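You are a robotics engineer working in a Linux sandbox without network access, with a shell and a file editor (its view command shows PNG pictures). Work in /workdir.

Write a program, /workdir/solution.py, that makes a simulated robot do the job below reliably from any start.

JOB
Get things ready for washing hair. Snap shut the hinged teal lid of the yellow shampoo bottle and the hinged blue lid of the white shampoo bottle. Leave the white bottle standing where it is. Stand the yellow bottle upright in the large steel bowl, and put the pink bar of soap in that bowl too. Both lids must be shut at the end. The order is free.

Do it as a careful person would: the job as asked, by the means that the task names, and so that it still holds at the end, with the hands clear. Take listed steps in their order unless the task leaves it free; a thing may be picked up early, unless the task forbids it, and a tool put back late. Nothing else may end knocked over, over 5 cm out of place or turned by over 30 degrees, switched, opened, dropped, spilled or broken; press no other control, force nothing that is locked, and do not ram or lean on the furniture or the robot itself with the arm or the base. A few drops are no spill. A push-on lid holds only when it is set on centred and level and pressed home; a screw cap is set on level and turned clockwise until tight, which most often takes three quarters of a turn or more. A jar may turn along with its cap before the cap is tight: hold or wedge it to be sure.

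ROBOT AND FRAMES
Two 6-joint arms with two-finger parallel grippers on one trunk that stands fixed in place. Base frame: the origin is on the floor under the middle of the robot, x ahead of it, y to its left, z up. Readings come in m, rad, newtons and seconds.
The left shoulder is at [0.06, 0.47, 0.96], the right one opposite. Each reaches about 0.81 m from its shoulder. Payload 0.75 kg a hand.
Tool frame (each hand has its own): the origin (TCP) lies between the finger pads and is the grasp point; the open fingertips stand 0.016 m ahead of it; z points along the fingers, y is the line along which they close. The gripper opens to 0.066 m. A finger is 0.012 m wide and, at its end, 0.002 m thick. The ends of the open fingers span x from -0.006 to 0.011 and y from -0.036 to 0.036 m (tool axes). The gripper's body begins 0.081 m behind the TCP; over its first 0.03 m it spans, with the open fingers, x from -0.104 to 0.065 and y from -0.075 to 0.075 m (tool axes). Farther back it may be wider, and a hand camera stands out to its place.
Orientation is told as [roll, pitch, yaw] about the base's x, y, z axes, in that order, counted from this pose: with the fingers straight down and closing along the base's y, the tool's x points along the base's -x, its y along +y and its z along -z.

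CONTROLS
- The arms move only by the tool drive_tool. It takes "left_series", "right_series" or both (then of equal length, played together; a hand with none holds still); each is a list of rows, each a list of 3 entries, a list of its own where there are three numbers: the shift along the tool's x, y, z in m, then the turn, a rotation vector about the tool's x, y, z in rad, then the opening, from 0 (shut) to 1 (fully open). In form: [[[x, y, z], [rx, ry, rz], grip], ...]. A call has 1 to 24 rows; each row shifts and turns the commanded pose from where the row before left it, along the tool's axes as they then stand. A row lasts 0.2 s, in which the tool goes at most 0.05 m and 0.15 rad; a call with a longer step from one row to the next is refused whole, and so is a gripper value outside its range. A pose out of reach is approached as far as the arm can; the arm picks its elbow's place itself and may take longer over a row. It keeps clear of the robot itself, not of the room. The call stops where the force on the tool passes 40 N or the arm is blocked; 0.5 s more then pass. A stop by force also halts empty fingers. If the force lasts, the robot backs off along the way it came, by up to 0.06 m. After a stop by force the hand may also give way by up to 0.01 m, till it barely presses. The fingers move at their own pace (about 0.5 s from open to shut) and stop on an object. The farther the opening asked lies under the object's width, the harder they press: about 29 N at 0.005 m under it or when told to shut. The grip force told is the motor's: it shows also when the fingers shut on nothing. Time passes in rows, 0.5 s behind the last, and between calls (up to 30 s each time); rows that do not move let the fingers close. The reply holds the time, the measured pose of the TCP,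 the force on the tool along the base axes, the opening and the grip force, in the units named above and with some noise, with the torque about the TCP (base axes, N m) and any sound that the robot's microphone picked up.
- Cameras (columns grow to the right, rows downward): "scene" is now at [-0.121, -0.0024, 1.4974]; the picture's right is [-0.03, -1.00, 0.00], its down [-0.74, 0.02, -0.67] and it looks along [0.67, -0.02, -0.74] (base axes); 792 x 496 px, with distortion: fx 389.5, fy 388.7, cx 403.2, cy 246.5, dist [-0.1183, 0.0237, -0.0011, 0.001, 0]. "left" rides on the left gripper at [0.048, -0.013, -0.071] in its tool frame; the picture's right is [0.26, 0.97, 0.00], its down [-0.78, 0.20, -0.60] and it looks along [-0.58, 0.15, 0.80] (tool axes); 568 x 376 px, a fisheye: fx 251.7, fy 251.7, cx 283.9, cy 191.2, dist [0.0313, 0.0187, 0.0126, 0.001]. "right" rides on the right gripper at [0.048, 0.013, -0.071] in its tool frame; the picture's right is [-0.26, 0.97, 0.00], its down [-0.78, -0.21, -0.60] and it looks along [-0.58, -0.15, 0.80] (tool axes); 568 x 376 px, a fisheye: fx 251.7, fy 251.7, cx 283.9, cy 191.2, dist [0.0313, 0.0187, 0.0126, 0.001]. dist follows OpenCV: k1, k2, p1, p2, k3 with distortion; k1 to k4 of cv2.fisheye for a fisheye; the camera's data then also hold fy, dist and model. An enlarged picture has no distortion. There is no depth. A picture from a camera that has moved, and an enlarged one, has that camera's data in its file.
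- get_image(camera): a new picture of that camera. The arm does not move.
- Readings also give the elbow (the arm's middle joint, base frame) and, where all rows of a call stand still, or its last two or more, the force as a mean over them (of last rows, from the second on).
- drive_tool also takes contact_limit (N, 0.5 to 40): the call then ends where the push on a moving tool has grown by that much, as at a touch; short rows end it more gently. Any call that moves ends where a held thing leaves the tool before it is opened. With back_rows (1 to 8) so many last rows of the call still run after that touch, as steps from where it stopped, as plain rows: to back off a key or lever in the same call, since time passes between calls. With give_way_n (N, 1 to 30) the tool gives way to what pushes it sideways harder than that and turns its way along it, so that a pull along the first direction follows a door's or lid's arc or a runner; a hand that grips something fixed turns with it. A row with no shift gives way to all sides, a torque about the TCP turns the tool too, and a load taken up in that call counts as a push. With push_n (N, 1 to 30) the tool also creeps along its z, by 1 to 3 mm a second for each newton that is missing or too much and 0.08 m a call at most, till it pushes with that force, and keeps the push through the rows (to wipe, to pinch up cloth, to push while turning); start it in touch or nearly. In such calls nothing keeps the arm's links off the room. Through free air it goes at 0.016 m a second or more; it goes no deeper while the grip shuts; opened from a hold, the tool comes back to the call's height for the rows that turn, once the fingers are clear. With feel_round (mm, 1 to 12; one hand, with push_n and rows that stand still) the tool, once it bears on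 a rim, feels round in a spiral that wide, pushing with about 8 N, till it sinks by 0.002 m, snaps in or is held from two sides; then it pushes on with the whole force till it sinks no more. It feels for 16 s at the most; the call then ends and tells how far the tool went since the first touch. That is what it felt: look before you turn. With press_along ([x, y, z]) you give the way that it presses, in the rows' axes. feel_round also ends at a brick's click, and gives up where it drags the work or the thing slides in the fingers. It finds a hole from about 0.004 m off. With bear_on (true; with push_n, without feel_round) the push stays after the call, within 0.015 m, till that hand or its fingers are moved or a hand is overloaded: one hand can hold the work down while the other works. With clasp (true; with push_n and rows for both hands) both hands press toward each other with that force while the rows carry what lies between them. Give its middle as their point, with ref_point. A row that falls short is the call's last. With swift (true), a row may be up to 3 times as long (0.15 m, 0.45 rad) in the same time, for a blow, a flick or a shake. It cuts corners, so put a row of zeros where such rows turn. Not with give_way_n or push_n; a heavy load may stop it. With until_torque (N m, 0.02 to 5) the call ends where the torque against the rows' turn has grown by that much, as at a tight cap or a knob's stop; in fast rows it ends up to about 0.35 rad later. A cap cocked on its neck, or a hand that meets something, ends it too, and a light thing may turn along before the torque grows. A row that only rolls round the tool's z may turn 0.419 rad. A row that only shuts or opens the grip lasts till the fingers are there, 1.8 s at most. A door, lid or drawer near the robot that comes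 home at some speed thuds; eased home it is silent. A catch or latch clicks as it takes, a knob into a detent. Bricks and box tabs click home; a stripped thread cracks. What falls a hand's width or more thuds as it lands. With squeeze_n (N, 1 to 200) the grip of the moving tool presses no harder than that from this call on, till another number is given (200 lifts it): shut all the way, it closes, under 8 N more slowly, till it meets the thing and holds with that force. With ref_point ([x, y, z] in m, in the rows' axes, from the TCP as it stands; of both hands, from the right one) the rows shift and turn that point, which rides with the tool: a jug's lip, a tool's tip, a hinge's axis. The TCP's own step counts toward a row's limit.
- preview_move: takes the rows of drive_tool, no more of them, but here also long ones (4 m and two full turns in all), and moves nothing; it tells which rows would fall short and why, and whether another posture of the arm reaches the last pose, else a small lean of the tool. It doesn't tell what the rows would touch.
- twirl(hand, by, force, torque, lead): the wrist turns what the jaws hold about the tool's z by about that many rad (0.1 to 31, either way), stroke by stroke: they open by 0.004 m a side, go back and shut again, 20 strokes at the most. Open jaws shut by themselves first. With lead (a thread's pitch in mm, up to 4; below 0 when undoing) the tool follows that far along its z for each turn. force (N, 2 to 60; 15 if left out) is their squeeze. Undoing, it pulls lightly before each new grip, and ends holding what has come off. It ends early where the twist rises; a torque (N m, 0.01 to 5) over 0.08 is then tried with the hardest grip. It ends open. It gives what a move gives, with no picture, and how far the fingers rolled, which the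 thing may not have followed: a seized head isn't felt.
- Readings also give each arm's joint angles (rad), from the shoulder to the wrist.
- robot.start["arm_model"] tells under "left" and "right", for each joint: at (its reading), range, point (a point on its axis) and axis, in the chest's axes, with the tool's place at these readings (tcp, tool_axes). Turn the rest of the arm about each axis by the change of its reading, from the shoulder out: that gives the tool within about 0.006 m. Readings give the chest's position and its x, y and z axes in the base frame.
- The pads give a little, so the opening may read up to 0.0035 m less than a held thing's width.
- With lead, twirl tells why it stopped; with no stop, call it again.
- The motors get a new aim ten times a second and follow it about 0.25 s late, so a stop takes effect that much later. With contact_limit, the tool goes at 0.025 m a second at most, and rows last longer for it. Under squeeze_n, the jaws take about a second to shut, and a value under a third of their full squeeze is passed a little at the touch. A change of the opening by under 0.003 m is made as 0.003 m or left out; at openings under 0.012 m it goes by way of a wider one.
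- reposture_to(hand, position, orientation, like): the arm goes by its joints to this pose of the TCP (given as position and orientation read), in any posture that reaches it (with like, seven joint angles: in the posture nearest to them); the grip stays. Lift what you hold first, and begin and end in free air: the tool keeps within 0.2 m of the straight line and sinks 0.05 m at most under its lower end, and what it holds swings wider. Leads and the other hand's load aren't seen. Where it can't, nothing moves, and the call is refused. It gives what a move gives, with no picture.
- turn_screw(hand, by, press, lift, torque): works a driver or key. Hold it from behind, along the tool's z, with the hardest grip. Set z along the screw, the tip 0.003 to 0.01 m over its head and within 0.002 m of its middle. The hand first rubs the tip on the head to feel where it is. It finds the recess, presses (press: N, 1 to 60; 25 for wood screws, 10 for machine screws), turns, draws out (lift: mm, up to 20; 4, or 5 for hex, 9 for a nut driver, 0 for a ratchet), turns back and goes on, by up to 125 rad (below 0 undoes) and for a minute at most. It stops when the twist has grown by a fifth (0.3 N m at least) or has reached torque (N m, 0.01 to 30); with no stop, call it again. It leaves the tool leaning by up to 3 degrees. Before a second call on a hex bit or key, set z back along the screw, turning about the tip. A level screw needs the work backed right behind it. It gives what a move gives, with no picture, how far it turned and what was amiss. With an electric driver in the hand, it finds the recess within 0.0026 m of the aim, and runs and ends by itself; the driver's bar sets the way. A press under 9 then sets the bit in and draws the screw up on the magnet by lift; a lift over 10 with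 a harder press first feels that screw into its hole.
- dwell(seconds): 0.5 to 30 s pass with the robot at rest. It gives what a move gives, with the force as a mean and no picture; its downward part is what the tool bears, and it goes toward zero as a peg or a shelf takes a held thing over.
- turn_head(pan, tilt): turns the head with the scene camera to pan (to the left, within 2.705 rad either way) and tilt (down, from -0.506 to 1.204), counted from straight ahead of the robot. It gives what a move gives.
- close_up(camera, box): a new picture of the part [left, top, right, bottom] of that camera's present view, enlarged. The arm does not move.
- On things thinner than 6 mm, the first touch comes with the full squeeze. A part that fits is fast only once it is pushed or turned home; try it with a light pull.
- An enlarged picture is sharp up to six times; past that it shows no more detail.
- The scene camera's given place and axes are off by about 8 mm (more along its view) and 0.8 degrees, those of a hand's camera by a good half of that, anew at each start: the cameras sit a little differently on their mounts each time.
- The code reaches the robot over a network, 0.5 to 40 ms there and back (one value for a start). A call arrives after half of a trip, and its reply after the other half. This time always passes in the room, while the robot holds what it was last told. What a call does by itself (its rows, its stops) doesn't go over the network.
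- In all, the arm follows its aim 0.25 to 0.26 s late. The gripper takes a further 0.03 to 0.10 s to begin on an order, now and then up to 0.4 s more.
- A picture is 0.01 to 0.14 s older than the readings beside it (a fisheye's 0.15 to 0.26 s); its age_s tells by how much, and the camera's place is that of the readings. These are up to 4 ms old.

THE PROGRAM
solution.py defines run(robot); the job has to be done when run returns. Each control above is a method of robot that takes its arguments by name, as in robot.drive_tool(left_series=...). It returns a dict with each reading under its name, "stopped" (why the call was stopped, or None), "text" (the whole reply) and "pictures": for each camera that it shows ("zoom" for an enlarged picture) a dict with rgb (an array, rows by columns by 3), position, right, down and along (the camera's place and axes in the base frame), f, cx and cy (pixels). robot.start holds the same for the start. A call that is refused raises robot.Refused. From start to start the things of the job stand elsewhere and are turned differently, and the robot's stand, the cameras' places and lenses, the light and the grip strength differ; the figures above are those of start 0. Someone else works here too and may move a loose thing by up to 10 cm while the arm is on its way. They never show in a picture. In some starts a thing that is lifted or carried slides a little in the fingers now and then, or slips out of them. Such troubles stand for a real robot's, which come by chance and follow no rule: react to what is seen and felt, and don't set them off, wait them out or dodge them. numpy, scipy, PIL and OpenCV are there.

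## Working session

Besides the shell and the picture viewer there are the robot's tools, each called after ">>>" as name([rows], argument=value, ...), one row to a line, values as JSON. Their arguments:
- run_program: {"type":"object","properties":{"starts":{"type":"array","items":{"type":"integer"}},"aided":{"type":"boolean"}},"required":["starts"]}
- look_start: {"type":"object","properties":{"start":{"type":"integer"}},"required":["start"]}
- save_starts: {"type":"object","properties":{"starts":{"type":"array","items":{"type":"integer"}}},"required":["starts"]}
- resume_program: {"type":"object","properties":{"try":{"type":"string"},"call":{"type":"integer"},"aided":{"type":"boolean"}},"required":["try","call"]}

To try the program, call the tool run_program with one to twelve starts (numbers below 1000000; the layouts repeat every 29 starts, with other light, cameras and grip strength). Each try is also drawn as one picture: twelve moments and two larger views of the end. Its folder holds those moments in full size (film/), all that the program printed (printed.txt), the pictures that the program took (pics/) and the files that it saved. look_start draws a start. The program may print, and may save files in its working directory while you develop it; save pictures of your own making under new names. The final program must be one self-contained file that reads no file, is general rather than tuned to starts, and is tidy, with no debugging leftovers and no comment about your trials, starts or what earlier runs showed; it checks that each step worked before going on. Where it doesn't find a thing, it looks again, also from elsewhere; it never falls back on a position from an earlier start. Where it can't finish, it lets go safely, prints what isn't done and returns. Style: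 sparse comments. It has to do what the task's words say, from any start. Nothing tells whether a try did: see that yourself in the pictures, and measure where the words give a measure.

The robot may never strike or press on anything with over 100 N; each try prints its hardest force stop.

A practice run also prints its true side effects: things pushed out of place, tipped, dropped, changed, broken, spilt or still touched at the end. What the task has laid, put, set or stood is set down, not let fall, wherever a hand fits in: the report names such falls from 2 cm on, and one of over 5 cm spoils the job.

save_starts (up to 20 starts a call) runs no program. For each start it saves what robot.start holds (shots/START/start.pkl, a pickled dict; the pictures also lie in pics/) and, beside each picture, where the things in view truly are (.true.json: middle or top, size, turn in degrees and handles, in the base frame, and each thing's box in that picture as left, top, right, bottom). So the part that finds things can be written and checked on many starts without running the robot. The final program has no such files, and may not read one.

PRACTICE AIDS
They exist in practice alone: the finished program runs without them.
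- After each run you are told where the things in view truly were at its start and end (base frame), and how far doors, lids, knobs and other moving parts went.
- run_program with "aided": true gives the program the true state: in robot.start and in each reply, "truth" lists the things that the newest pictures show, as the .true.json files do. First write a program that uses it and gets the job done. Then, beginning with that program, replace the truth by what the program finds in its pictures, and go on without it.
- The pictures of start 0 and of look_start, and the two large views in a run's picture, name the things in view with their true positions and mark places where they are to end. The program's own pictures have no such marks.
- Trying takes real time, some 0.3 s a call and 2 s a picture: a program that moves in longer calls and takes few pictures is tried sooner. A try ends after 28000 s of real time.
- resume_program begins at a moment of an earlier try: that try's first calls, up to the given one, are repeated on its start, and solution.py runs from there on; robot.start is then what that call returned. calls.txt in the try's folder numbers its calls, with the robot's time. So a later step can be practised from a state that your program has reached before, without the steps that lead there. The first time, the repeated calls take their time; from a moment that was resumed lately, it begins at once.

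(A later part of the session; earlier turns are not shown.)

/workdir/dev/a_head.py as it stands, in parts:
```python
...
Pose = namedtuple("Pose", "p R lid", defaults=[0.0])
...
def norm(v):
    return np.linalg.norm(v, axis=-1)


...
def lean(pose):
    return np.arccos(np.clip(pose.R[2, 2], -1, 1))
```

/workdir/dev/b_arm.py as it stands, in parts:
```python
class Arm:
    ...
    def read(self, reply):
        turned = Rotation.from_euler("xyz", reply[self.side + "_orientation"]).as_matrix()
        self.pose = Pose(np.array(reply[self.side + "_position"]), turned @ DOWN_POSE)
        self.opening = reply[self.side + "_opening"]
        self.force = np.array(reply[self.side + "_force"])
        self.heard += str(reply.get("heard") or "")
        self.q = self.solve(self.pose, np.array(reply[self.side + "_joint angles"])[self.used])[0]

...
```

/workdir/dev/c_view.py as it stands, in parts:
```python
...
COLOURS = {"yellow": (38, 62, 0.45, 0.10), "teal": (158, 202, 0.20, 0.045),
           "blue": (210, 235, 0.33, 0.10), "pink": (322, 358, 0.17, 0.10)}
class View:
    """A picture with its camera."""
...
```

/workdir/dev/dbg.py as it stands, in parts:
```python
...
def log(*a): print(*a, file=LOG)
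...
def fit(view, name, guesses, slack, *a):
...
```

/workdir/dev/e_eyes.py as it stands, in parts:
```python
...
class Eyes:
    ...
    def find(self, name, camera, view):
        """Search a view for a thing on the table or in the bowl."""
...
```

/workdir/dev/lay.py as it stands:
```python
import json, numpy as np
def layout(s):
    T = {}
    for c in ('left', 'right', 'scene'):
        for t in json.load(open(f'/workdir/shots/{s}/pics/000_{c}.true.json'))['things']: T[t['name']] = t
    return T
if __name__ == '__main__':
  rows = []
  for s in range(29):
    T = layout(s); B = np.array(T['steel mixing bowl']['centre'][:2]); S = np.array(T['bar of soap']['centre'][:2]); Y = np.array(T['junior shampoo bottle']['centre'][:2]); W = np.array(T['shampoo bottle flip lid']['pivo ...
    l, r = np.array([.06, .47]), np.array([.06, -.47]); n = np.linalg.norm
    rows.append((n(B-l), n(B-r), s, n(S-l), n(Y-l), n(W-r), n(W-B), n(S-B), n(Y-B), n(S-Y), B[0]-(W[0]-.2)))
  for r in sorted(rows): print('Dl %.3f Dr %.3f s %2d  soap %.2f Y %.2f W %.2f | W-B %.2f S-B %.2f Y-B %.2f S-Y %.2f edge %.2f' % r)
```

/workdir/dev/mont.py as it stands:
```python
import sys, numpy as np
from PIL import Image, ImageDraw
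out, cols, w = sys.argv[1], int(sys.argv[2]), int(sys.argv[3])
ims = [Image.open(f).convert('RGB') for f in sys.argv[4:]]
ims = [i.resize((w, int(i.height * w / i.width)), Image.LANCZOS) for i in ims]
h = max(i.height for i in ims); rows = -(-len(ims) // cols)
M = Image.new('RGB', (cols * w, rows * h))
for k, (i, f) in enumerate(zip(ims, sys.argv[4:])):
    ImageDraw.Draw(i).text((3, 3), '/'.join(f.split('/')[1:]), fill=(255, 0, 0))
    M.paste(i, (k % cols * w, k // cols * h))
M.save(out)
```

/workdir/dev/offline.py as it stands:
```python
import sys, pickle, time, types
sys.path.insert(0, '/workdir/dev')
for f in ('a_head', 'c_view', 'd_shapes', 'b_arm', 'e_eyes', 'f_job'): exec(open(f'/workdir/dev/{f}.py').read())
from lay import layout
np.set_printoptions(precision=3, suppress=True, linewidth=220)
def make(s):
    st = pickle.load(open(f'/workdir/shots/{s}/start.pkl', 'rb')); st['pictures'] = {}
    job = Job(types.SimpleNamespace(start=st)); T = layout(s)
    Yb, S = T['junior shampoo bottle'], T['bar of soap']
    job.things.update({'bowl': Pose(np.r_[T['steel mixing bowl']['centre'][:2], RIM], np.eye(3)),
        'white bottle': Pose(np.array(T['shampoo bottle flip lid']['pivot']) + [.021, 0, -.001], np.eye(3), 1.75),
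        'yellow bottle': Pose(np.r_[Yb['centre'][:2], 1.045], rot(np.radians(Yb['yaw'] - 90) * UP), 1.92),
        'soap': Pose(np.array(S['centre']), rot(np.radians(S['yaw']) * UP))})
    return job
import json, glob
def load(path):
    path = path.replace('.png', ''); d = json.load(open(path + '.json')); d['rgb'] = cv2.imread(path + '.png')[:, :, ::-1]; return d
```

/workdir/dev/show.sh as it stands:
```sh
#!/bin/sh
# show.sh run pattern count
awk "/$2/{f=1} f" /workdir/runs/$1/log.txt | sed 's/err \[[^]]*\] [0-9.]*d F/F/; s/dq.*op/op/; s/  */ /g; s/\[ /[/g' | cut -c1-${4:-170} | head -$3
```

```bash
cd /workdir/dev; ./show.sh 045_start203 "> take_soap" 45 190
```

```text
> take_soap
> plan_soap
< plan_soap 2.2s (Pose(p=([0.003, 0. , 0.007]), R=([[-0.866, 0. , 0.5 ], [0. , 1. , 0. ], [-0.5 , 0. , -0.866]]), lid=0.0), 0)
 #72 l t=85.9 to [0.442 0.219 0.949] F [4. -2. 6.] q [1.76 -0.54 0.94 1.25] op 0.066 
 fit25 soap q=1.00 p [0.483 0.23 0.873] yaw 12 up [2.3 -6.7] lid 0 moved [6.9 3.6 -3.8] | err [2.5 2.1 7.8] -3.0d lid 0 0.0s
 fit26 soap q=1.00 p [0.483 0.23 0.873] yaw 12 up [2.9 -8.6] lid 0 moved [-0.5 0.2 0.5] | err [2. 2.4 8.3] -3.2d lid 0 0.0s
 #75 l t=87.8 to [0.471 0.228 0.906] F [3. -4. 6.] q [1.79 -0.58 0.8 1.26] op 0.066 s[0.452, 0.162, 0.865] y-154 t11
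 #76 l t=88.9 to [0.471 0.228 0.906] F [-9. 8. 0.] q [1.79 -0.59 0.79 1.26] op 0.066 
 fit27 soap q=1.00 p [0.448 0.167 0.865] yaw 21 up [-0.2 -3.2] lid 0 moved [-35.3 -63.5 -8.7] | err [-4.3 4.9 -0.4] -4.6d lid 0 0.1s
< take_soap TROUBLE the soap is not where it was
> take_stock
 #78 l t=91.4 to [0.434 0.221 0.969] F [1. 2. -10.] q [1.78 -0.53 0.97 1.23] op 0.066 
 #80 l t=99.2 to [0.25 0.52 1.2 ] F [2. -0. 3.] q [1.49 0.01 2.07 -0.27] op 0.066 
 fit28 white bottle q=1.00 p [0.576 -0.238 1.046] yaw 4 up [0.2 0. ] lid 3 moved [0.8 -0.3 -0.2] | err [-4. 2.5 1.1] 4.3d lid -0.0 0.2s
 fit29 yellow bottle q=0.99 p [0.52 0.323 1.048] yaw -46 up [0.1 -0.2] lid 3 moved [-1.3 -0.6 1.4] | err [4.4 0.7 3.1] -2.1d lid -0.0 0.2s
 fit30 soap q=1.00 p [0.452 0.164 0.872] yaw 26 up [-2.5 1.2] lid 0 moved [4.1 -3.2 7.6] | err [-0.3 1.6 7.2] 0.4d lid 0 0.1s
 survey: missing [] score 0.72 shift [0.007 0.003 0.001] bowl err [3. 2.] 
> take_soap
> plan_soap
< plan_soap TROUBLE there is no safe way to take the soap
< take_soap TROUBLE there is no safe way to take the soap
> take_stock
 fit31 white bottle q=1.00 p [0.576 -0.238 1.046] yaw 4 up [0.1 0.1] lid 3 moved [0.1 -0. -0.1] | err [-3.9 2.5 1. ] 4.2d lid -0.0 0.1s
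 fit32 yellow bottle q=0.98 p [0.52 0.323 1.049] yaw -47 up [0. -0.3] lid 3 moved [-1. -0.5 0.7] | err [3.5 0.2 3.8] -2.5d lid -0.0 0.1s
 fit33 soap q=1.00 p [0.446 0.162 0.879] yaw 26 up [-1.7 2.7] lid 0 moved [-5.7 -1.7 6.4] | err [-6. -0. 13.6] 0.1d lid 0 0.0s
 survey: missing [] score 0.73 shift [0.007 0.003 0.001] bowl err [3. 2.] 
> take_soap
> plan_soap
< plan_soap TROUBLE there is no safe way to take the soap
< take_soap TROUBLE there is no safe way to take the soap
> take_stock
 fit34 white bottle q=1.00 p [0.576 -0.238 1.046] yaw 4 up [0.1 0.1] lid 3 moved [0.1 -0. -0.1] | err [-3.9 2.4 0.9] 4.2d lid -0.0 0.1s
 fit35 yellow bottle q=0.99 p [0.519 0.322 1.049] yaw -47 up [-0. -0.3] lid 3 moved [-0.5 -0.2 0.3] | err [3. 0. 4.1] -2.5d lid -0.0 0.1s
 fit36 soap q=1.00 p [0.442 0.161 0.883] yaw 26 up [-0.9 3.3] lid 0 moved [-4.3 -1.2 4.8] | err [-10.3 -1.3 18.4] -0.3d lid 0 0.1s
 survey: missing [] score 0.73 shift [0.007 0.003 0.001] bowl err [3. 2.] 
> take_soap
> plan_soap
< plan_soap TROUBLE there is no safe way to take the soap
< take_soap TROUBLE there is no safe way to take the soap
> take_stock
 fit37 white bottle q=1.00 p [0.576 -0.238 1.046] yaw 4 up [0.1 0.1] lid 3 moved [0.2 -0.1 -0. ] | err [-3.7 2.4 0.8] 3.9d lid -0.0 0.1s
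 fit38 yellow bottle q=0.99 p [0.519 0.322 1.049] yaw -47 up [-0.1 -0.3] lid 3 moved [-0.1 -0.1 0.2] | err [2.8 -0.1 4.2] -2.5d lid -0.0 0.2s
 fit39 soap q=1.00 p [0.439 0.16 0.887] yaw 25 up [-0.4 3.6] lid 0 moved [-2.7 -0.8 3.2] | err [-13. -2.1 21.6] -0.5d lid 0 0.0s
 survey: missing [] score 0.73 shift [0.007 0.003 0.001] bowl err [3. 2.] 
> take_soap
```

```bash
cd /workdir/dev; ./show.sh 045_start167 "> take_soap" 200 175 | grep -v "^> plan\|white bottle q"
```

```text
> take_soap
< plan_soap 1.6s (Pose(p=([0.016, -0. , 0.006]), R=([[1., -0., 0.], [-0., -1., 0.], [0., 0., -1.]]), lid=0.0), 0)
 #69 l t=84.5 to [0.494 0.158 0.948] F [-21. 15. -4.] q [0.91 -0.01 1.55 -1.32] op 0.0658 
 fit24 soap q=1.00 p [0.492 0.151 0.869] yaw 64 up [2.3 -8.4] lid 0 moved [3.7 7.8 2.6] | err [2.3 6.3 4.5] -4.0d lid 0 0.0s
 fit25 soap q=0.99 p [0.492 0.152 0.87 ] yaw 64 up [2.6 -9. ] lid 0 moved [-0.2 0.4 0.4] | err [2.2 6.6 4.8] -3.9d lid 0 0.0s
 #72 l t=86.2 to [0.499 0.166 0.906] F [3. -3. 6.] q [1.04 0. 1.41 -1.41] op 0.0658 s[0.536, 0.09, 0.865] y-102 t0
 fit26 soap q=0.45 p [0.485 0.151 0.899] yaw 74 up [5.3 -4.3] lid 0 moved [-6.7 -1. 28.9] | err [-50.6 60.7 33.7] -3.5d lid 0 0.1s
 fit27 soap q=0.47 p [0.485 0.16 0.912] yaw 74 up [7. -2.5] lid 0 moved [0. 9.6 13.2] | err [-50.6 70.3 46.9] -3.6d lid 0 0.1s
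 fit28 soap q=0.50 p [0.486 0.168 0.919] yaw 74 up [7.1 -1.4] lid 0 moved [0.6 7.4 6.9] | err [-49.9 77.6 53.7] -3.7d lid 0 0.1s
< take_soap TROUBLE the soap is not where it was
> take_stock
 #76 l t=88.9 to [0.498 0.166 0.982] F [-21. 13. -8.] q [0.81 0.01 1.65 -1.41] op 0.0658 
 #78 l t=97.6 to [0.25 0.52 1.2 ] F [6. 0. 9.] q [1.5 0.01 2.08 -0.27] op 0.0658 
 fit30 yellow bottle q=0.99 p [0.568 0.26 1.042] yaw 46 up [0.3 0.3] lid 4 moved [0.3 0.1 -1. ] | err [0.2 -0.1 -2.9] 1.0d lid -0.0 0.1s
 fit31 soap q=1.00 p [0.537 0.09 0.864] yaw 86 up [3.9 -6.1] lid 0 moved [7.7 0.1 -2.8] | err [0.6 -0.4 -0.8] 7.8d lid 0 0.1s
 survey: missing [] score 0.80 shift [-0.01 -0.003 0.007] bowl err [1. 0.] 
> take_soap
< plan_soap 1.3s (Pose(p=([0.016, -0. , 0.007]), R=([[0.924, -0. , -0.383], [-0. , -1. , 0. ], [-0.383, 0. , -0.924]]), lid=0.0), 0)
 #85 l t=109.3 to [0.54 0.135 0.94 ] F [4. -2. 7.] q [0.8 0.35 1.41 -1.2 ] op 0.0658 
 fit32 soap q=1.00 p [0.536 0.098 0.864] yaw 74 up [2.4 -4.4] lid 0 moved [-0.8 8.4 -0.3] | err [-0.2 7.9 -1. ] -3.6d lid 0 0.1s
 fit33 soap q=1.00 p [0.536 0.098 0.864] yaw 74 up [2. -4.5] lid 0 moved [-0.3 0.2 0.1] | err [-0.5 8.2 -0.9] -3.7d lid 0 0.0s
 #88 l t=111.0 to [0.543 0.125 0.899] F [-18. 11. -1.] q [0.74 0.38 1.42 -1.39] op 0.0658 
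 fit34 soap q=1.00 p [0.536 0.097 0.864] yaw 74 up [2.3 -5. ] lid 0 moved [0.1 -1.5 0.1] | err [-0.4 6.7 -0.8] -4.1d lid 0 0.0s
 #90 l t=112.4 to [0.54 0.112 0.871] F [-13. 8. 3.] q [0.73 0.39 1.38 -1.4 ] op 0.0658 
> grasp soap
 #91 grip 0.0 0.0528 27.1 s[0.536, 0.089, 0.865] y-102 t0
 #92 l t=115.8 to [0.548 0.14 0.94 ] F [-1. 0. -10.] q [0.58 0.38 1.59 -1.36] op 0.0528 s[0.542, 0.12, 0.927] y-102 t2
 fit35 soap q=0.98 p [0.543 0.122 0.924] yaw 75 up [5.9 -4.1] lid 0 moved [-0. -4.9 -3.3] | err [0.6 2.1 -3.3] -2.7d lid 0 0.0s
 !! call 94 stopped in row 3 (left hand): the force on the tool passed its limit at 40 N (the readings are from after the stop); the commanded pose is now the measured one Non
 !! call 95 stopped in row 5 (left hand): the force on the tool passed its limit at 40 N (the readings are from after the stop); the commanded pose is now the measured one Non
< take_soap TROUBLE the left arm did not get there: stopped in row 5 (left hand): the force on the tool passed its limit at 40 N (the readings are from after the stop); the co
> take_stock
 !! call 96 stopped in row 7 (left hand): the held thing left the tool; the commanded pose is now the measured one None [15.9, -7.1, 6.7] [2.0, 0.7, 3.5]
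< take_stock TROUBLE the left arm did not get there: stopped in row 7 (left hand): the held thing left the tool; the commanded pose is now the measured one
> take_stock
 #97 grip 1.0 0.0655 0.1 s[0.522, 0.176, 0.865] y-96 t11
 #98 l t=124.8 to [0.494 0.17 1.068] F [-2. 0. -10.] q [0.7 0.39 1.75 -1.29] op 0.0655 
 #99 l t=129.3 to [0.25 0.52 1.2 ] F [12. 2. 11.] q [1.5 0.01 2.06 -0.27] op 0.0655 
 fit37 yellow bottle q=0.99 p [0.568 0.26 1.042] yaw 47 up [0.2 0.2] lid 4 moved [0.3 0.1 -0.1] | err [0.5 0. -3. ] 1.5d lid -0.0 0.1s
 fit38 soap q=1.00 p [0.519 0.174 0.868] yaw 90 up [-7. -5.3] lid 0 moved [3.4 -0.3 0.6] | err [-3.1 -2.5 2.6] 6.3d lid 0 0.1s
 survey: missing [] score 0.79 shift [-0.01 -0.003 0.007] bowl err [2. 0.] 
> take_soap
< plan_soap 1.8s (Pose(p=([-0.023, 0. , 0.006]), R=([[0.991, -0. , -0.131], [-0. , -1. , 0. ], [-0.131, 0. , -0.991]]), lid=0.0), 0)
 #106 l t=138.2 to [0.519 0.16 0.948] F [-19. 12. -3.] q [0.86 0.11 1.49 -1.02] op 0.0655 
 fit39 soap q=1.00 p [0.524 0.18 0.869] yaw 81 up [-6.9 -8.3] lid 0 moved [5.4 6.9 1.7] | err [2.3 4.4 4.2] -2.9d lid 0 0.0s
 fit40 soap q=1.00 p [0.524 0.18 0.869] yaw 81 up [-6.6 -9.1] lid 0 moved [-0.1 -0.1 0.1] | err [2.3 4.4 4.3] -3.0d lid 0 0.0s
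 #109 l t=139.9 to [0.521 0.161 0.905] F [5. -4. 9.] q [0.97 0.12 1.38 -1.19] op 0.0655 
 #110 l t=141.0 to [0.521 0.161 0.905] F [-24. 15. -3.] q [0.94 0.12 1.41 -1.2 ] op 0.0655 
 fit41 soap q=1.00 p [0.524 0.179 0.869] yaw 81 up [-6.7 -7.5] lid 0 moved [-0.5 -1.3 -0.6] | err [1.7 3.1 3.7] -3.4d lid 0 0.0s
 #112 l t=142.6 to [0.52 0.156 0.875] F [4. -2. 6.] q [0.99 0.12 1.33 -1.21] op 0.0655 
> grasp soap
 #113 grip 0.0 0.0523 26.4 s[0.521, 0.176, 0.865] y-98 t11
 #114 l t=146.1 to [0.522 0.166 0.949] F [-3. 2. -10.] q [0.86 0.12 1.52 -1.2 ] op 0.0523 s[0.523, 0.189, 0.937] y-98 t11
 fit42 soap q=1.00 p [0.525 0.19 0.937] yaw 80 up [-6.6 -1.9] lid 0 moved [-1. -1.5 -4.1] | err [2.5 1.2 -0.4] -2.5d lid 0 0.0s
 #116 l t=148.5 to [0.496 0.183 1.023] F [3. -1. -9.] q [0.84 0.12 1.67 -1.19] op 0.0523 s[0.498, 0.206, 1.013] y-98 t11
> deliver_soap
< plan_meeting 3.9s ((0.2907003925124897), (Pose(p=([0.54 , 0.015, 1.139]), R=([[-0.94 , 0. , 0.342], [-0.342, 0. , -0.94 ], [-0. , -1. , -0. ]]), lid=0.0), Pose(p=([0.016, 0.
> hand_over
 #118 l t=159.2 to [0.54 0.015 1.139] F [21. -13. -0.] q [1.26 1.8 0.67 -0.28] op 0.0523 s[0.521, 0.005, 1.143] y12 t80
 fit43 soap q=1.00 p [0.519 -0.001 1.138] yaw -171 up [-9. 56.2] lid 0 moved [0.1 -0.1 0.7] | err [-2. -5.8 -5. ] -3.0d lid 0 0.0s
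 #120 r t=164.2 to [0.49 -0.083 1.128] F [1. -2. 5.] q [1.6 1.95 1.03 -0.49] op 0.0658 s[0.52, 0.005, 1.143] y12 t81
 fit44 soap q=0.98 p [0.529 -0.006 1.149] yaw -168 up [-11.2 55.6] lid 0 moved [10.1 -5.5 10.9] | err [9.1 -11.3 5.9] 0.3d lid 0 0.0s
 fit45 soap q=0.94 p [0.529 -0.006 1.149] yaw -167 up [-11.7 55.5] lid 0 moved [0.3 0.2 0.4] | err [9.4 -11.2 6.3] 0.8d lid 0 0.0s
 #123 r t=166.1 to [0.511 -0.046 1.148] F [-18. -11. -3.] q [1.35 1.85 0.98 -0.2 ] op 0.0658 s[0.52, 0.005, 1.144] y12 t81
 fit46 soap q=1.00 p [0.529 -0.006 1.15 ] yaw -162 up [-17.2 54.1] lid 0 moved [-0.9 0.2 0.7] | err [8.6 -10.9 6. ] 6.4d lid 0 0.0s
 #125 r t=167.3 to [0.515 -0.017 1.151] F [-19. -10. -3.] q [1.13 1.76 1.04 -0.08] op 0.0658 
> grasp soap
 #126 grip 0.0 0.0516 27.0 s[0.52, 0.005, 1.144] y12 t80
 #127 grip 1.0 0.0658 0.1 s[0.52, 0.005, 1.143] y12 t80
 #128 l t=172.2 to [0.511 0.09 1.14 ] F [18. -10. 1.] q [1.6 1.9 0.8 -0.43] op 0.0658 s[0.52, 0.006, 1.142] y12 t80
 #129 l t=177.1 to [0.25 0.52 1.2 ] F [2. -1. -10.] q [1.5 0.01 2.06 -0.27] op 0.0658 
 fit47 soap q=0.88 p [0.526 -0.002 1.148] yaw -169 up [-10.3 56. ] lid 0 moved [-2.7 4.3 -1.8] | err [5.8 -7.6 6.2] -0.9d lid 0 0.0s
> lay_soap
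 #131 r t=182.0 to [0.516 -0.133 1.033] F [4. 2. 7.] q [0.69 0. 1.56 -0. ] op 0.0523 s[0.531, -0.121, 1.023] y40 t176
 fit48 soap q=0.96 p [0.53 -0.124 1.024] yaw -143 up [-3.1 1.4] lid 0 moved [-1.8 1.2 -0.9] | err [-1.2 -2.6 0.7] -3.3d lid 0 0.0s
 survey: missing [] score 0.68 shift [-0.01 -0.003 0.007] bowl err [2. 0.] s[0.531, -0.121, 1.023] y40 t175
 #135 r t=185.1 to [0.553 -0.106 0.905] F [3. 2. 5.] q [0.84 -0. 1.21 0. ] op 0.0523 s[0.564, -0.093, 0.885] y41 t177
 #136 r t=186.4 to [0.553 -0.106 0.88 ] F [8. 7. 10.] q [0.88 -0. 1.14 0. ] op 0.0523 s[0.565, -0.091, 0.869] y41 t177
> release
 #137 grip 1.0 0.066 0.0 s[0.565, -0.09, 0.869] y41 t180
 #138 r t=189.1 to [0.553 -0.106 0.905] F [-0. 1. -9.] q [0.83 -0. 1.22 0. ] op 0.066 
 fit49 soap q=0.97 p [0.563 -0.094 0.874] yaw -144 up [-0.8 -4.7] lid 0 moved [-1.7 1.8 7.9] | err [-2.4 -3.8 4.6] -4.7d lid 0 0.0s
 #140 r t=191.4 to [0.525 -0.126 1.034] F [5. 4. -6.] q [0.7 0. 1.51 -0.01] op 0.066 
> take_stock
 #141 r t=196.2 to [0.25 -0.52 1.2 ] F [10. -1. 10.] q [1.51 0.01 2.06 -0.28] op 0.066 
 fit51 yellow bottle q=0.99 p [0.568 0.26 1.042] yaw 46 up [0.4 0.3] lid 4 moved [0.2 0.1 -0.2] | err [0.7 0.1 -3.2] 1.0d lid -0.0 0.1s
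 fit52 soap q=0.86 p [0.563 -0.091 0.874] yaw -139 up [0.3 0.5] lid 0 moved [0.3 3.5 0.3] | err [-2.3 -0.6 4.8] 0.2d lid 0 0.0s
 survey: missing [] score 0.82 shift [-0.01 -0.003 0.007] bowl err [1. -0.] 
> take_bottle
< plan_bottle 2.0s ((0.6555101655248536), (1.2217304763960306))
 #148 l t=209.1 to [0.513 0.218 1.064] F [-9. 9. 1.] q [1.35 -1.23 1.45 1.78] op 0.0658 
 fit53 yellow bottle q=0.97 p [0.574 0.259 1.052] yaw 57 up [3.6 0.4] lid 4 moved [5.4 -0.9 10.4] | err [6.1 -0.8 7.2] 11.4d lid -0.0 0.1s
 fit54 yellow bottle q=0.94 p [0.573 0.26 1.052] yaw 57 up [4. 0.5] lid 4 moved [-0.9 0.6 -3.9] | err [5.6 -0.2 6.7] 11.9d lid -0.0 0.1s
 #151 l t=211.0 to [0.552 0.243 1.062] F [-15. 12. -3.] q [1.33 -1.26 1.37 1.74] op 0.0658 
 #152 l t=212.2 to [0.552 0.243 1.062] F [-14. 16. -3.] q [1.31 -1.25 1.38 1.74] op 0.0658 
 fit55 yellow bottle q=0.93 p [0.576 0.265 1.05 ] yaw 60 up [7.2 4.8] lid 4 moved [2.3 5.3 -5.4] | err [8.3 5.1 5. ] 14.8d lid -0.0 0.1s
 fit56 yellow bottle q=0.92 p [0.577 0.265 1.05 ] yaw 61 up [7.5 5.1] lid 5 moved [-0.7 -0.5 -3.9] | err [8.9 5.4 4.9] 15.1d lid -0.0 0.1s
 #155 l t=214.0 to [0.579 0.267 1.051] F [2. -4. 6.] q [1.32 -1.27 1.3 1.75] op 0.0658 
> grasp yellow bottle
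 #156 grip 0.0 0.0362 26.7 y[0.567, 0.261, 0.948] y135 t1
 #157 l t=216.8 to [0.578 0.267 1.072] F [1. -0. -12.] q [1.29 -1.25 1.31 1.69] op 0.0362 y[0.566, 0.262, 0.958] y135 t1
 fit57 yellow bottle q=0.47 p [0.573 0.266 1.062] yaw 46 up [-1.3 -3.8] lid 5 moved [-5.4 -0.1 -2.5] | err [5.3 3.1 5.9] 0.9d lid -0.0 0.1s
 #159 l t=219.5 to [0.578 0.267 1.197] F [-20. 19. -16.] q [0.84 -1.18 1.46 1.28] op 0.0362 y[0.569, 0.263, 1.096] y135 t1
> stand_bottle
< stand_bottle TROUBLE there is no safe way to stand the yellow bottle in the bowl
< take_bottle TROUBLE there is no safe way to stand the yellow bottle in the bowl
> take_stock
 fit59 soap q=0.86 p [0.563 -0.091 0.874] yaw -139 up [0.3 1. ] lid 0 moved [0. -0. 0.] | err [-2.1 -0.6 4.8] 0.4d lid 0 0.0s
 survey: missing [] score 0.83 shift [-0.01 -0.003 0.007] bowl err [2. -0.] 
> stand_bottle
< stand_bottle TROUBLE there is no safe way to stand the yellow bottle in the bowl
> take_stock
 fit61 soap q=0.86 p [0.562 -0.091 0.874] yaw -138 up [0.6 1.4] lid 0 moved [-0.6 -0.2 0.4] | err [-2.5 -0.8 5.2] 0.8d lid 0 0.0s
 survey: missing [] score 0.83 shift [-0.01 -0.003 0.007] bowl err [2. 0.] y[0.569, 0.263, 1.097] y135 t1
> stand_bottle
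< stand_bottle TROUBLE there is no safe way to stand the yellow bottle in the bowl
> take_stock
 fit63 soap q=0.86 p [0.562 -0.091 0.874] yaw -138 up [0.4 1.2] lid 0 moved [0.1 0.1 0.1] | err [-3. -0.6 5.3] 0.5d lid 0 0.0s
 survey: missing [] score 0.83 shift [-0.01 -0.003 0.007] bowl err [1. 0.] 
> stand_bottle
< stand_bottle TROUBLE there is no safe way to stand the yellow bottle in the bowl
> take_stock
 fit65 soap q=0.86 p [0.562 -0.091 0.874] yaw -138 up [0.5 1.3] lid 0 moved [-0.1 0.1 0.1] | err [-3.1 -0.7 5.4] 0.7d lid 0 0.0s
 survey: missing [] score 0.82 shift [-0.01 -0.003 0.007] bowl err [1. -0.] 
> stand_bottle
< stand_bottle TROUBLE there is no safe way to stand the yellow bottle in the bowl
> take_stock
 fit67 soap q=0.88 p [0.561 -0.091 0.875] yaw -138 up [0.4 1.4] lid 0 moved [-0.4 0. 0.1] | err [-3.9 -0.6 5.5] 0.6d lid 0 0.0s
 survey: missing [] score 0.82 shift [-0.01 -0.003 0.006] bowl err [1. 0.] 
> stand_bottle
< stand_bottle TROUBLE there is no safe way to stand the yellow bottle in the bowl
> take_stock
 fit69 soap q=0.88 p [0.561 -0.091 0.874] yaw -139 up [0.2 1.5] lid 0 moved [0.1 -0.1 -0. ] | err [-3.9 -0.6 5.5] 0.5d lid 0 0.0s
 survey: missing [] score 0.83 shift [-0.01 -0.003 0.006] bowl err [1. 0.] 
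> put_back
 #184 l t=224.3 to [0.577 0.267 1.198] F [-18. 18. -15.] q [0.84 -1.18 1.47 1.28] op 0.0362 y[0.567, 0.259, 1.095] y134 t1
 #185 l t=227.4 to [0.578 0.267 1.067] F [2. -3. 4.] q [1.29 -1.26 1.31 1.71] op 0.0362 y[0.569, 0.26, 0.962] y135 t1
 #186 nudge [578.1 266.5 1063.3] [2. -4. 3.] tilt 70.1 y[0.568, 0.261, 0.959] y135 t1
 #187 nudge [577.8 266.9 1060.1] [1. -4. 4.] tilt 70.2 y[0.568, 0.261, 0.955] y135 t1
 #188 nudge [577.6 267.1 1056.9] [1. -3. 4.] tilt 70.2 y[0.568, 0.261, 0.952] y135 t1
 #189 nudge [578.1 266.8 1053.1] [2. -4. 4.] tilt 70.2 y[0.568, 0.261, 0.948] y135 t1
 #190 nudge [578.5 266.8 1052.6] [2. -5. 5.] tilt 70.5 y[0.569, 0.261, 0.948] y135 t1
 #191 nudge [578.9 267. 1052.6] [4. -5. 7.] tilt 71.0 
> let_go
> release
 #192 grip 1.0 0.066 0.0 y[0.569, 0.26, 0.947] y135 t0
 fit70 yellow bottle q=0.77 p [0.575 0.261 1.052] yaw 53 up [0.5 -3.8] lid 5 moved [1.1 -5. 2.5] | err [5.1 1.5 7.4] 8.0d lid -0.0 0.1s
 #194 l t=235.9 to [0.531 0.231 1.095] F [1. 2. -9.] q [1.29 -1.27 1.44 1.69] op 0.066 y[0.57, 0.259, 0.947] y135 t0
> take_stock
 #196 l t=246.0 to [0.25 0.52 1.2 ] F [2. -0. -2.] q [1.52 0.02 2.06 -0.27] op 0.066 
 fit72 yellow bottle q=0.99 p [0.565 0.258 1.046] yaw 47 up [-0.1 0.2] lid 3 moved [-9.8 -3.5 -6.2] | err [-4.7 -2. 1.2] 2.6d lid -0.0 0.2s
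 fit73 soap q=0.88 p [0.562 -0.091 0.875] yaw -138 up [0.2 1.4] lid 0 moved [0.1 -0.1 0.2] | err [-2.7 -0.7 5.7] 0.7d lid 0 0.0s
 survey: missing [] score 0.82 shift [-0.01 -0.003 0.008] bowl err [2. 0.] 
> take_bottle
< plan_bottle 1.7s ((0.911148079594678), (1.2217304763960306))
 #203 l t=258.6 to [0.523 0.203 1.069] F [-17. 21. -5.] q [0.86 -1.21 1.76 1.66] op 0.066 
 fit74 yellow bottle q=0.84 p [0.573 0.258 1.051] yaw 37 up [1.9 -1.8] lid 3 moved [7.7 0.6 4.4] | err [3. -1.4 5.6] -7.1d lid -0.0 0.0s
 fit75 yellow bottle q=0.85 p [0.572 0.258 1.051] yaw 37 up [2. -1.8] lid 4 moved [-0.9 0.4 0.3] | err [2.5 -1.4 5.7] -7.3d lid -0.0 0.0s
 #206 l t=260.4 to [0.556 0.237 1.058] F [21. -23. 2.] q [0.95 -1.21 1.66 1.68] op 0.066 
 fit76 yellow bottle q=0.84 p [0.576 0.264 1.051] yaw 39 up [4.5 2.2] lid 4 moved [2.8 6.1 1. ] | err [5.6 4.5 6.5] -5.9d lid -0.0 0.0s
 fit77 yellow bottle q=0.84 p [0.576 0.264 1.051] yaw 38 up [4.9 1.9] lid 4 moved [-0.3 -0.7 -2.1] | err [5.6 3.9 6.4] -6.4d lid -0.0 0.0s
 #209 l t=261.9 to [0.577 0.265 1.05 ] F [21. -21. 1.] q [1. -1.21 1.59 1.71] op 0.066 
> grasp yellow bottle
 #210 grip 0.0 0.0365 27.1 y[0.569, 0.26, 0.948] y135 t1
 #211 l t=264.7 to [0.576 0.267 1.069] F [-2. 3. -11.] q [0.96 -1.22 1.61 1.66] op 0.0365 y[0.568, 0.261, 0.964] y135 t0 ylid 0.0
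 fit78 yellow bottle q=0.48 p [0.575 0.265 1.071] yaw 49 up [3.9 -3.2] lid 4 moved [-0.2 1.6 1.5] | err [6.6 4.5 9.9] 4.2d lid 0.0 0.1s
 #213 l t=267.6 to [0.543 0.296 1.194] F [1. -0. -12.] q [0.84 -1.24 1.7 1.38] op 0.0365 y[0.537, 0.289, 1.091] y134 t1
> stand_bottle
 #214 l t=272.0 to [0.512 -0.042 1.184] F [-21. 22. -17.] q [0.84 -0.02 0.57 0.08] op 0.0365 y[0.499, -0.039, 1.094] y36 t6 ylid -0.0
 fit79 yellow bottle q=0.67 p [0.508 -0.038 1.19 ] yaw -48 up [-1.9 1.6] lid 4 moved [-2.8 2.5 -0.6] | err [5.7 -6.5 1.2] 6.4d lid -0.0 0.1s
 survey: missing [] score 0.74 shift [-0.01 -0.003 0.007] bowl err [2. 0.] 
 fit80 yellow bottle q=0.98 p [0.505 -0.032 1.186] yaw -54 up [1.7 5. ] lid 4 moved [-2.6 5.6 -1. ] | err [3.1 -1. -4.2] 0.3d lid -0.0 0.0s
 #220 l t=275.3 to [0.525 -0.059 1.106] F [4. -4. 5.] q [0.93 -0.01 0.43 -0.01] op 0.0365 y[0.517, -0.049, 1.014] y34 t0
 #221 l t=276.8 to [0.525 -0.059 1.078] F [-1. 0. 3.] q [1.01 -0. 0.34 -0.02] op 0.0365 y[0.518, -0.049, 0.986] y34 t0
 !! call 222 stopped in row 13 (left hand): the force on the tool passed its limit at 40 N (the readings are from after the stop); the commanded pose is now the measured one N
 !! call 223 stopped in row 2 (left hand): the force on the tool passed its limit at 40 N (the readings are from after the stop); the commanded pose is now the measured one No
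> undo_turn
 fit81 yellow bottle q=0.54 p [0.555 -0.092 1.053] yaw -52 up [-1.4 -6.1] lid 4 moved [1.6 -0.7 0.4] | err [5.6 -7.6 -0.7] 4.1d lid 0.0 0.0s
 !! call 225 stopped in row 3 (left hand): the force on the tool passed its limit at 40 N (the readings are from after the stop); the commanded pose is now the measured one No
 !! call 226 stopped in row 3 (left hand): the force on the tool passed its limit at 40 N (the readings are from after the stop); the commanded pose is now the measured one No
 #227 nudge [557. -93. 1043.4] [-4. 4. 1.] tilt 69.7 s[0.582, -0.12, 0.869] y45 t176 y[0.548, -0.082, 0.952] y33 t1
 #228 nudge [557.2 -93.2 1043.4] [10. -10. 8.] tilt 70.0 ylid 0.0
> let_go
> release
```

View /workdir/runs/045_start203/film.png

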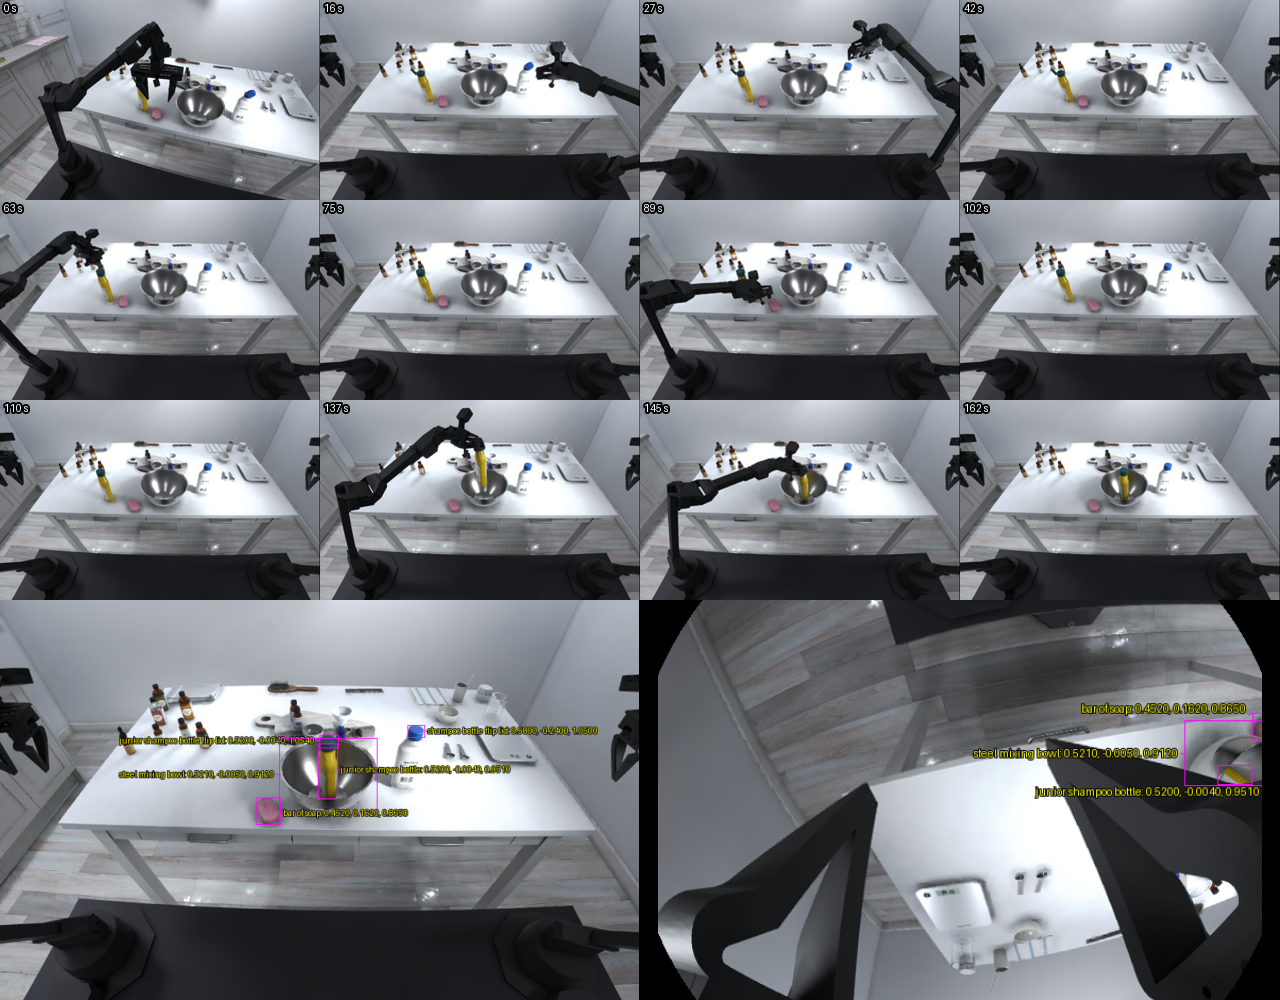

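```bash
cd /workdir/dev
cat > an_moved.py <<'E'
import glob, re, numpy as np
from lay import layout
for f in sorted(glob.glob('/workdir/runs/*/log.txt')):
    t = open(f).read(); s = int(f.split('start')[1].split('/')[0]); T = layout(s % 29); S = T['bar of soap']
    i = t.find('> grasp soap'); pre = t[:i] if i > 0 else t
    ms = re.findall(r' s\[([^]]*)\] y(-?\d+)', pre)
    if not ms: continue
    p = np.array(eval(ms[-1][0])); d = p[:2] - S['centre'][:2]
    if np.hypot(*d) > .02:
        print(f.split('/')[-2], 'moved', d.round(3), round(np.hypot(*d), 3), 'turn', (int(ms[-1][1]) - S['yaw'] + 180) % 360 - 180, 'bowl', np.hypot(*(p[:2] - T['steel mixing bowl']['centre'][:2])).round(3), 'bottle', np.hypot(*(p[:2] - T['junior shampoo bottle']['centre'][:2])).round(3), 'edge', round(p[0] - (T['shampoo bottle flip lid']['pivot'][0] + .021 - .19), 3))
E
python an_moved.py | awk '!s[substr($1,5)]++'; python mont.py /tmp/m.png 3 560 ../runs/045_start167/fit5{5,7}.jpg ../runs/045_start167/fit78.jpg
```

```text
020_start18 moved [0.01  0.054] 0.055 turn 0.0 bowl 0.411 bottle 0.171 edge 0.057
020_start28 moved [-0.08  -0.022] 0.083 turn -1.0 bowl 0.232 bottle 0.185 edge 0.095
021_start102 moved [0.03  0.085] 0.09 turn 0.0 bowl 0.296 bottle 0.151 edge 0.124
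021_start24 moved [ 0.053 -0.026] 0.059 turn -2.0 bowl 0.199 bottle 0.159 edge 0.16
022_start107 moved [ 0.003 -0.064] 0.064 turn 1.0 bowl 0.203 bottle 0.196 edge 0.097
022_start110 moved [0.038 0.072] 0.081 turn 1.0 bowl 0.377 bottle 0.161 edge 0.083
025_start113 moved [0.079 0.015] 0.08 turn -1.0 bowl 0.244 bottle 0.104 edge 0.205
025_start116 moved [ 0.073 -0.012] 0.074 turn -3.0 bowl 0.223 bottle 0.114 edge 0.164
026_start19 moved [0.023 0.084] 0.087 turn -2.0 bowl 0.344 bottle 0.13 edge 0.066
028_start131 moved [-0.029  0.074] 0.079 turn 5.0 bowl 0.303 bottle 0.193 edge 0.065
029_start133 moved [ 0.003 -0.092] 0.092 turn -11.0 bowl 0.166 bottle 0.125 edge 0.067
029_start143 moved [ 0.001 -0.085] 0.085 turn 15.0 bowl 0.227 bottle 0.17 edge 0.1
031_start147 moved [ 0.068 -0.037] 0.077 turn 10.0 bowl 0.276 bottle 0.107 edge 0.136
033_start157 moved [-0.087  0.02 ] 0.089 turn 10.0 bowl 0.255 bottle 0.15 edge 0.098
034_start171 moved [-0.05 -0.01] 0.051 turn 3.0 bowl 0.217 bottle 0.135 edge 0.076
035_start164 moved [ 0.08  -0.267] 0.279 turn 13.0 bowl 0.028 bottle 0.244 edge 0.123
036_start126 moved [ 0.031 -0.288] 0.29 turn -11.0 bowl 0.021 bottle 0.312 edge 0.126
042_start173 moved [-0.051  0.007] 0.051 turn -1.0 bowl 0.253 bottle 0.144 edge 0.124
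042_start176 moved [ 0.001 -0.08 ] 0.08 turn 1.0 bowl 0.241 bottle 0.185 edge 0.069
042_start179 moved [ 0.03  -0.042] 0.052 turn 0.0 bowl 0.229 bottle 0.199 edge 0.076
042_start201 moved [0.01  0.052] 0.053 turn 1.0 bowl 0.363 bottle 0.127 edge 0.109
045_start167 moved [ 0.046 -0.055] 0.072 turn 10.0 bowl 0.191 bottle 0.173 edge 0.096
045_start203 moved [-0.029 -0.066] 0.072 turn 11.0 bowl 0.181 bottle 0.173 edge 0.062
```

View /tmp/m.png

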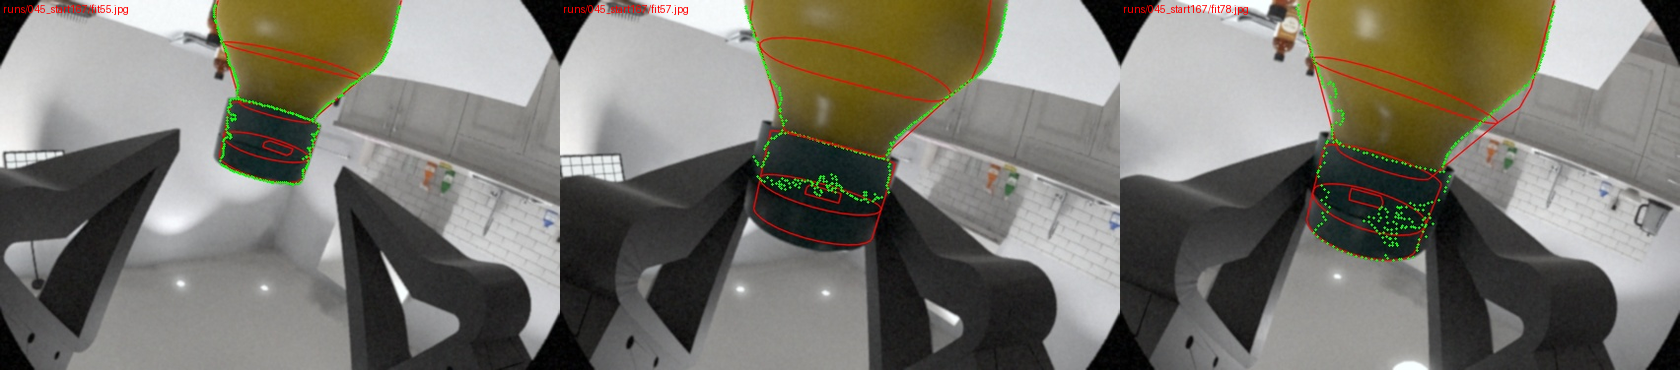

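```bash
cd /workdir/dev; sed -n 40,124p c_view.py | grep -n "def mask" -A42; cat > t_dark.py <<'E'
from offline import *
import collections, os
from multiprocessing import Pool
SET = [(0.20, 0.045), (0.20, 0.03), (0.16, 0.03), (0.2, 0.015)]
def one(f):
    d = pickle.load(open(f, 'rb'))
    if d['name'] != 'yellow bottle' or not d['truth'] or (d['tilt'] or 0) > 8: return None
    v = View.__new__(View); vars(v).update(d['view']); v.rgb = v.rgb.astype(np.float32); v.hsv = cv2.cvtColor(v.rgb, cv2.COLOR_RGB2HSV); v.bowl = None
    out = []
    for s, b in SET:
        COLOURS['teal'] = (158, 202, s, b)
        p, q = fit(v, d['name'], [Pose(*g) for g in d['guesses']], d['slack'])
        if p is None: return None
        out.append([q, norm((p.p - d['truth'][0])[:2]) * 1e3, abs(np.degrees(p.lid) - d['truth'][2]), np.degrees(lean(p))])
    return (d['callers'][1], d['slack'][6] > .1), out
fs = sorted(sum([glob.glob(f'/workdir/runs/{g}/fit*.pkl') for g in sys.argv[1:]], []))
D = collections.defaultdict(list)
for r in Pool(2).map(one, fs):
    if r: D[r[0]].append(r[1])
for k, v in D.items():
    v = np.array(v); print(k, len(v))
    for i, s in enumerate(SET): print('   ', s, 'q p0/5/50', np.percentile(v[:, i, 0], [0, 5, 50]).round(2), 'xy rms %.1f' % np.sqrt((v[:, i, 1] ** 2).mean()), 'lid p50/95/100', np.percentile(v[:, i, 2], [50, 95, 100]).round(0), 'lean', np.percentile(v[:, i, 3], [50, 95]).round(1))
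E
time OMP_NUM_THREADS=1 python t_dark.py '034*' '042*' '043*' '045*'
```

```text
19:    def mask(self, colour):
20-        low, high, saturation, value = COLOURS[colour]
21-        h, s, v = cv2.split(self.hsv)
22-        mask = ((h > low) & (h < high) & (s > saturation) & (v > value)).astype(np.uint8)
23-        square = np.ones((3, 3), np.uint8)
24-        return cv2.morphologyEx(cv2.morphologyEx(mask, cv2.MORPH_CLOSE, square), cv2.MORPH_OPEN, square)
25-
26-    def blobs(self, colour):
27-        """Middles and areas of the patches of a colour, largest first."""
28-        _, _, stats, middles = cv2.connectedComponentsWithStats(self.mask(colour))
29-        return [(middles[i], stats[i, 4]) for i in 1 + np.argsort(-stats[1:, 4])]
30-
31-    def outline(self, colour, point, radius, count=160):
32-        """Rays to the edges of the patches of a colour that lie about a point."""
33-        mask = self.mask(colour)
34-        soft = cv2.GaussianBlur(mask.astype(np.float32), (0, 0), 1.5)
35-        slope = np.dstack(np.gradient(soft)[::-1])
36-        toward = point - self.position
37-        reach = np.cos(np.arctan(radius / np.linalg.norm(toward)))
38-        pieces = [c[:, 0] for c in cv2.findContours(mask, cv2.RETR_EXTERNAL, cv2.CHAIN_APPROX_NONE)[0]
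39-                  if cv2.contourArea(c) > (0.008 * self.scale(point)) ** 2]
40-        pieces = [c for c in pieces if (self.rays(c) @ unit(toward)).max() > reach]
41-        if not pieces:
42-            return np.zeros((0, 3))
43-        largest = max(map(cv2.contourArea, pieces))
44-        edge = np.vstack([c for c in pieces if cv2.contourArea(c) > 0.2 * largest])
45-        edge = edge[np.all((edge > 4) & (edge < self.size - 5), axis=1)]
46-        if len(edge) < 12:
47-            return np.zeros((0, 3))
48-        edge = edge[np.linspace(0, len(edge) - 1, min(count, len(edge))).astype(int)]
49-        out = -slope[edge[:, 1], edge[:, 0]]
50-        out /= np.linalg.norm(out, axis=1, keepdims=True) + 1e-9
51-        steps = np.arange(-3, 4.01, 0.5)
52-        profile = self.sample(self.rgb, edge[:, None] + steps[:, None] * out[:, None])
53-        change = np.linalg.norm(np.diff(profile, axis=1), axis=2) ** 3 + 1e-12
54-        offset = change @ (steps[1:] - 0.25) / change.sum(1)
55-        edge = edge + offset[:, None] * out
56-        free = profile[:, -1].max(1) > min(0.16, 0.4 * np.median(profile[:, 0].max(1)))
57-        if self.bowl:
58-            free &= np.abs(norm(self.at_height(edge, RIM) - self.bowl.p) - 0.125) > 0.009
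59-        return self.rays(edge)[free]
60-
61-    def edge_scores(self, wire, shifts, blur, signed):
('sight', np.True_) 302
    (0.2, 0.045) q p0/5/50 [0.65 0.73 0.95] xy rms 6.2 lid p50/95/100 [ 2.  4. 20.] lean [2.8 5.8]
    (0.2, 0.03) q p0/5/50 [0.65 0.73 0.95] xy rms 6.2 lid p50/95/100 [ 2.  4. 20.] lean [2.8 5.8]
    (0.16, 0.03) q p0/5/50 [0.69 0.79 0.96] xy rms 6.2 lid p50/95/100 [ 2.  4. 17.] lean [2.8 5.7]
    (0.2, 0.015) q p0/5/50 [0.65 0.72 0.95] xy rms 6.2 lid p50/95/100 [ 2.  4. 20.] lean [2.8 5.8]
('sight', np.False_) 144
    (0.2, 0.045) q p0/5/50 [0.71 0.79 0.92] xy rms 8.6 lid p50/95/100 [3. 6. 6.] lean [3.6 7.7]
    (0.2, 0.03) q p0/5/50 [0.71 0.79 0.92] xy rms 8.6 lid p50/95/100 [3. 6. 6.] lean [3.6 7.7]
    (0.16, 0.03) q p0/5/50 [0.75 0.8  0.93] xy rms 8.5 lid p50/95/100 [3. 6. 7.] lean [3.5 7.3]
    (0.2, 0.015) q p0/5/50 [0.71 0.79 0.92] xy rms 8.6 lid p50/95/100 [3. 6. 6.] lean [3.6 7.7]
('check_hold', np.False_) 85
    (0.2, 0.045) q p0/5/50 [0.46 0.63 0.82] xy rms 7.9 lid p50/95/100 [3. 5. 6.] lean [3.5 9.3]
    (0.2, 0.03) q p0/5/50 [0.62 0.7  0.87] xy rms 7.8 lid p50/95/100 [3. 5. 6.] lean [3.2 8. ]
    (0.16, 0.03) q p0/5/50 [0.66 0.74 0.88] xy rms 7.7 lid p50/95/100 [3. 5. 6.] lean [3.1 7.6]
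    (0.2, 0.015) q p0/5/50 [0.64 0.69 0.86] xy rms 7.6 lid p50/95/100 [3. 5. 6.] lean [2.9 7.6]
('undo_turn', np.False_) 42
    (0.2, 0.045) q p0/5/50 [0.48 0.56 0.77] xy rms 8.0 lid p50/95/100 [3. 5. 6.] lean [3.5 8.4]
    (0.2, 0.03) q p0/5/50 [0.56 0.61 0.82] xy rms 7.8 lid p50/95/100 [3. 5. 6.] lean [3.6 8.4]
    (0.16, 0.03) q p0/5/50 [0.6  0.61 0.84] xy rms 7.7 lid p50/95/100 [3. 5. 6.] lean [3.4 8.3]
    (0.2, 0.015) q p0/5/50 [0.52 0.59 0.82] xy rms 7.6 lid p50/95/100 [3. 5. 6.] lean [3.5 9.5]
('let_go', np.False_) 43
    (0.2, 0.045) q p0/5/50 [0.45 0.63 0.82] xy rms 9.2 lid p50/95/100 [3. 5. 6.] lean [3.2 6.1]
    (0.2, 0.03) q p0/5/50 [0.47 0.66 0.82] xy rms 9.2 lid p50/95/100 [3. 5. 6.] lean [3.  6.2]
    (0.16, 0.03) q p0/5/50 [0.53 0.72 0.87] xy rms 8.9 lid p50/95/100 [3. 4. 6.] lean [2.9 6.6]
    (0.2, 0.015) q p0/5/50 [0.47 0.66 0.82] xy rms 9.2 lid p50/95/100 [3. 5. 6.] lean [3.  6.2]
('let_go', np.True_) 1
    (0.2, 0.045) q p0/5/50 [0.82 0.82 0.82] xy rms 4.9 lid p50/95/100 [7. 7. 7.] lean [3.4 3.4]
    (0.2, 0.03) q p0/5/50 [0.82 0.82 0.82] xy rms 4.8 lid p50/95/100 [6. 6. 6.] lean [3.3 3.3]
    (0.16, 0.03) q p0/5/50 [0.88 0.88 0.88] xy rms 4.8 lid p50/95/100 [6. 6. 6.] lean [4. 4.]
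    (0.2, 0.015) q p0/5/50 [0.82 0.82 0.82] xy rms 4.8 lid p50/95/100 [6. 6. 6.] lean [3.3 3.3]
real	2m19.076s
user	4m14.343s
sys	0m13.498s
```

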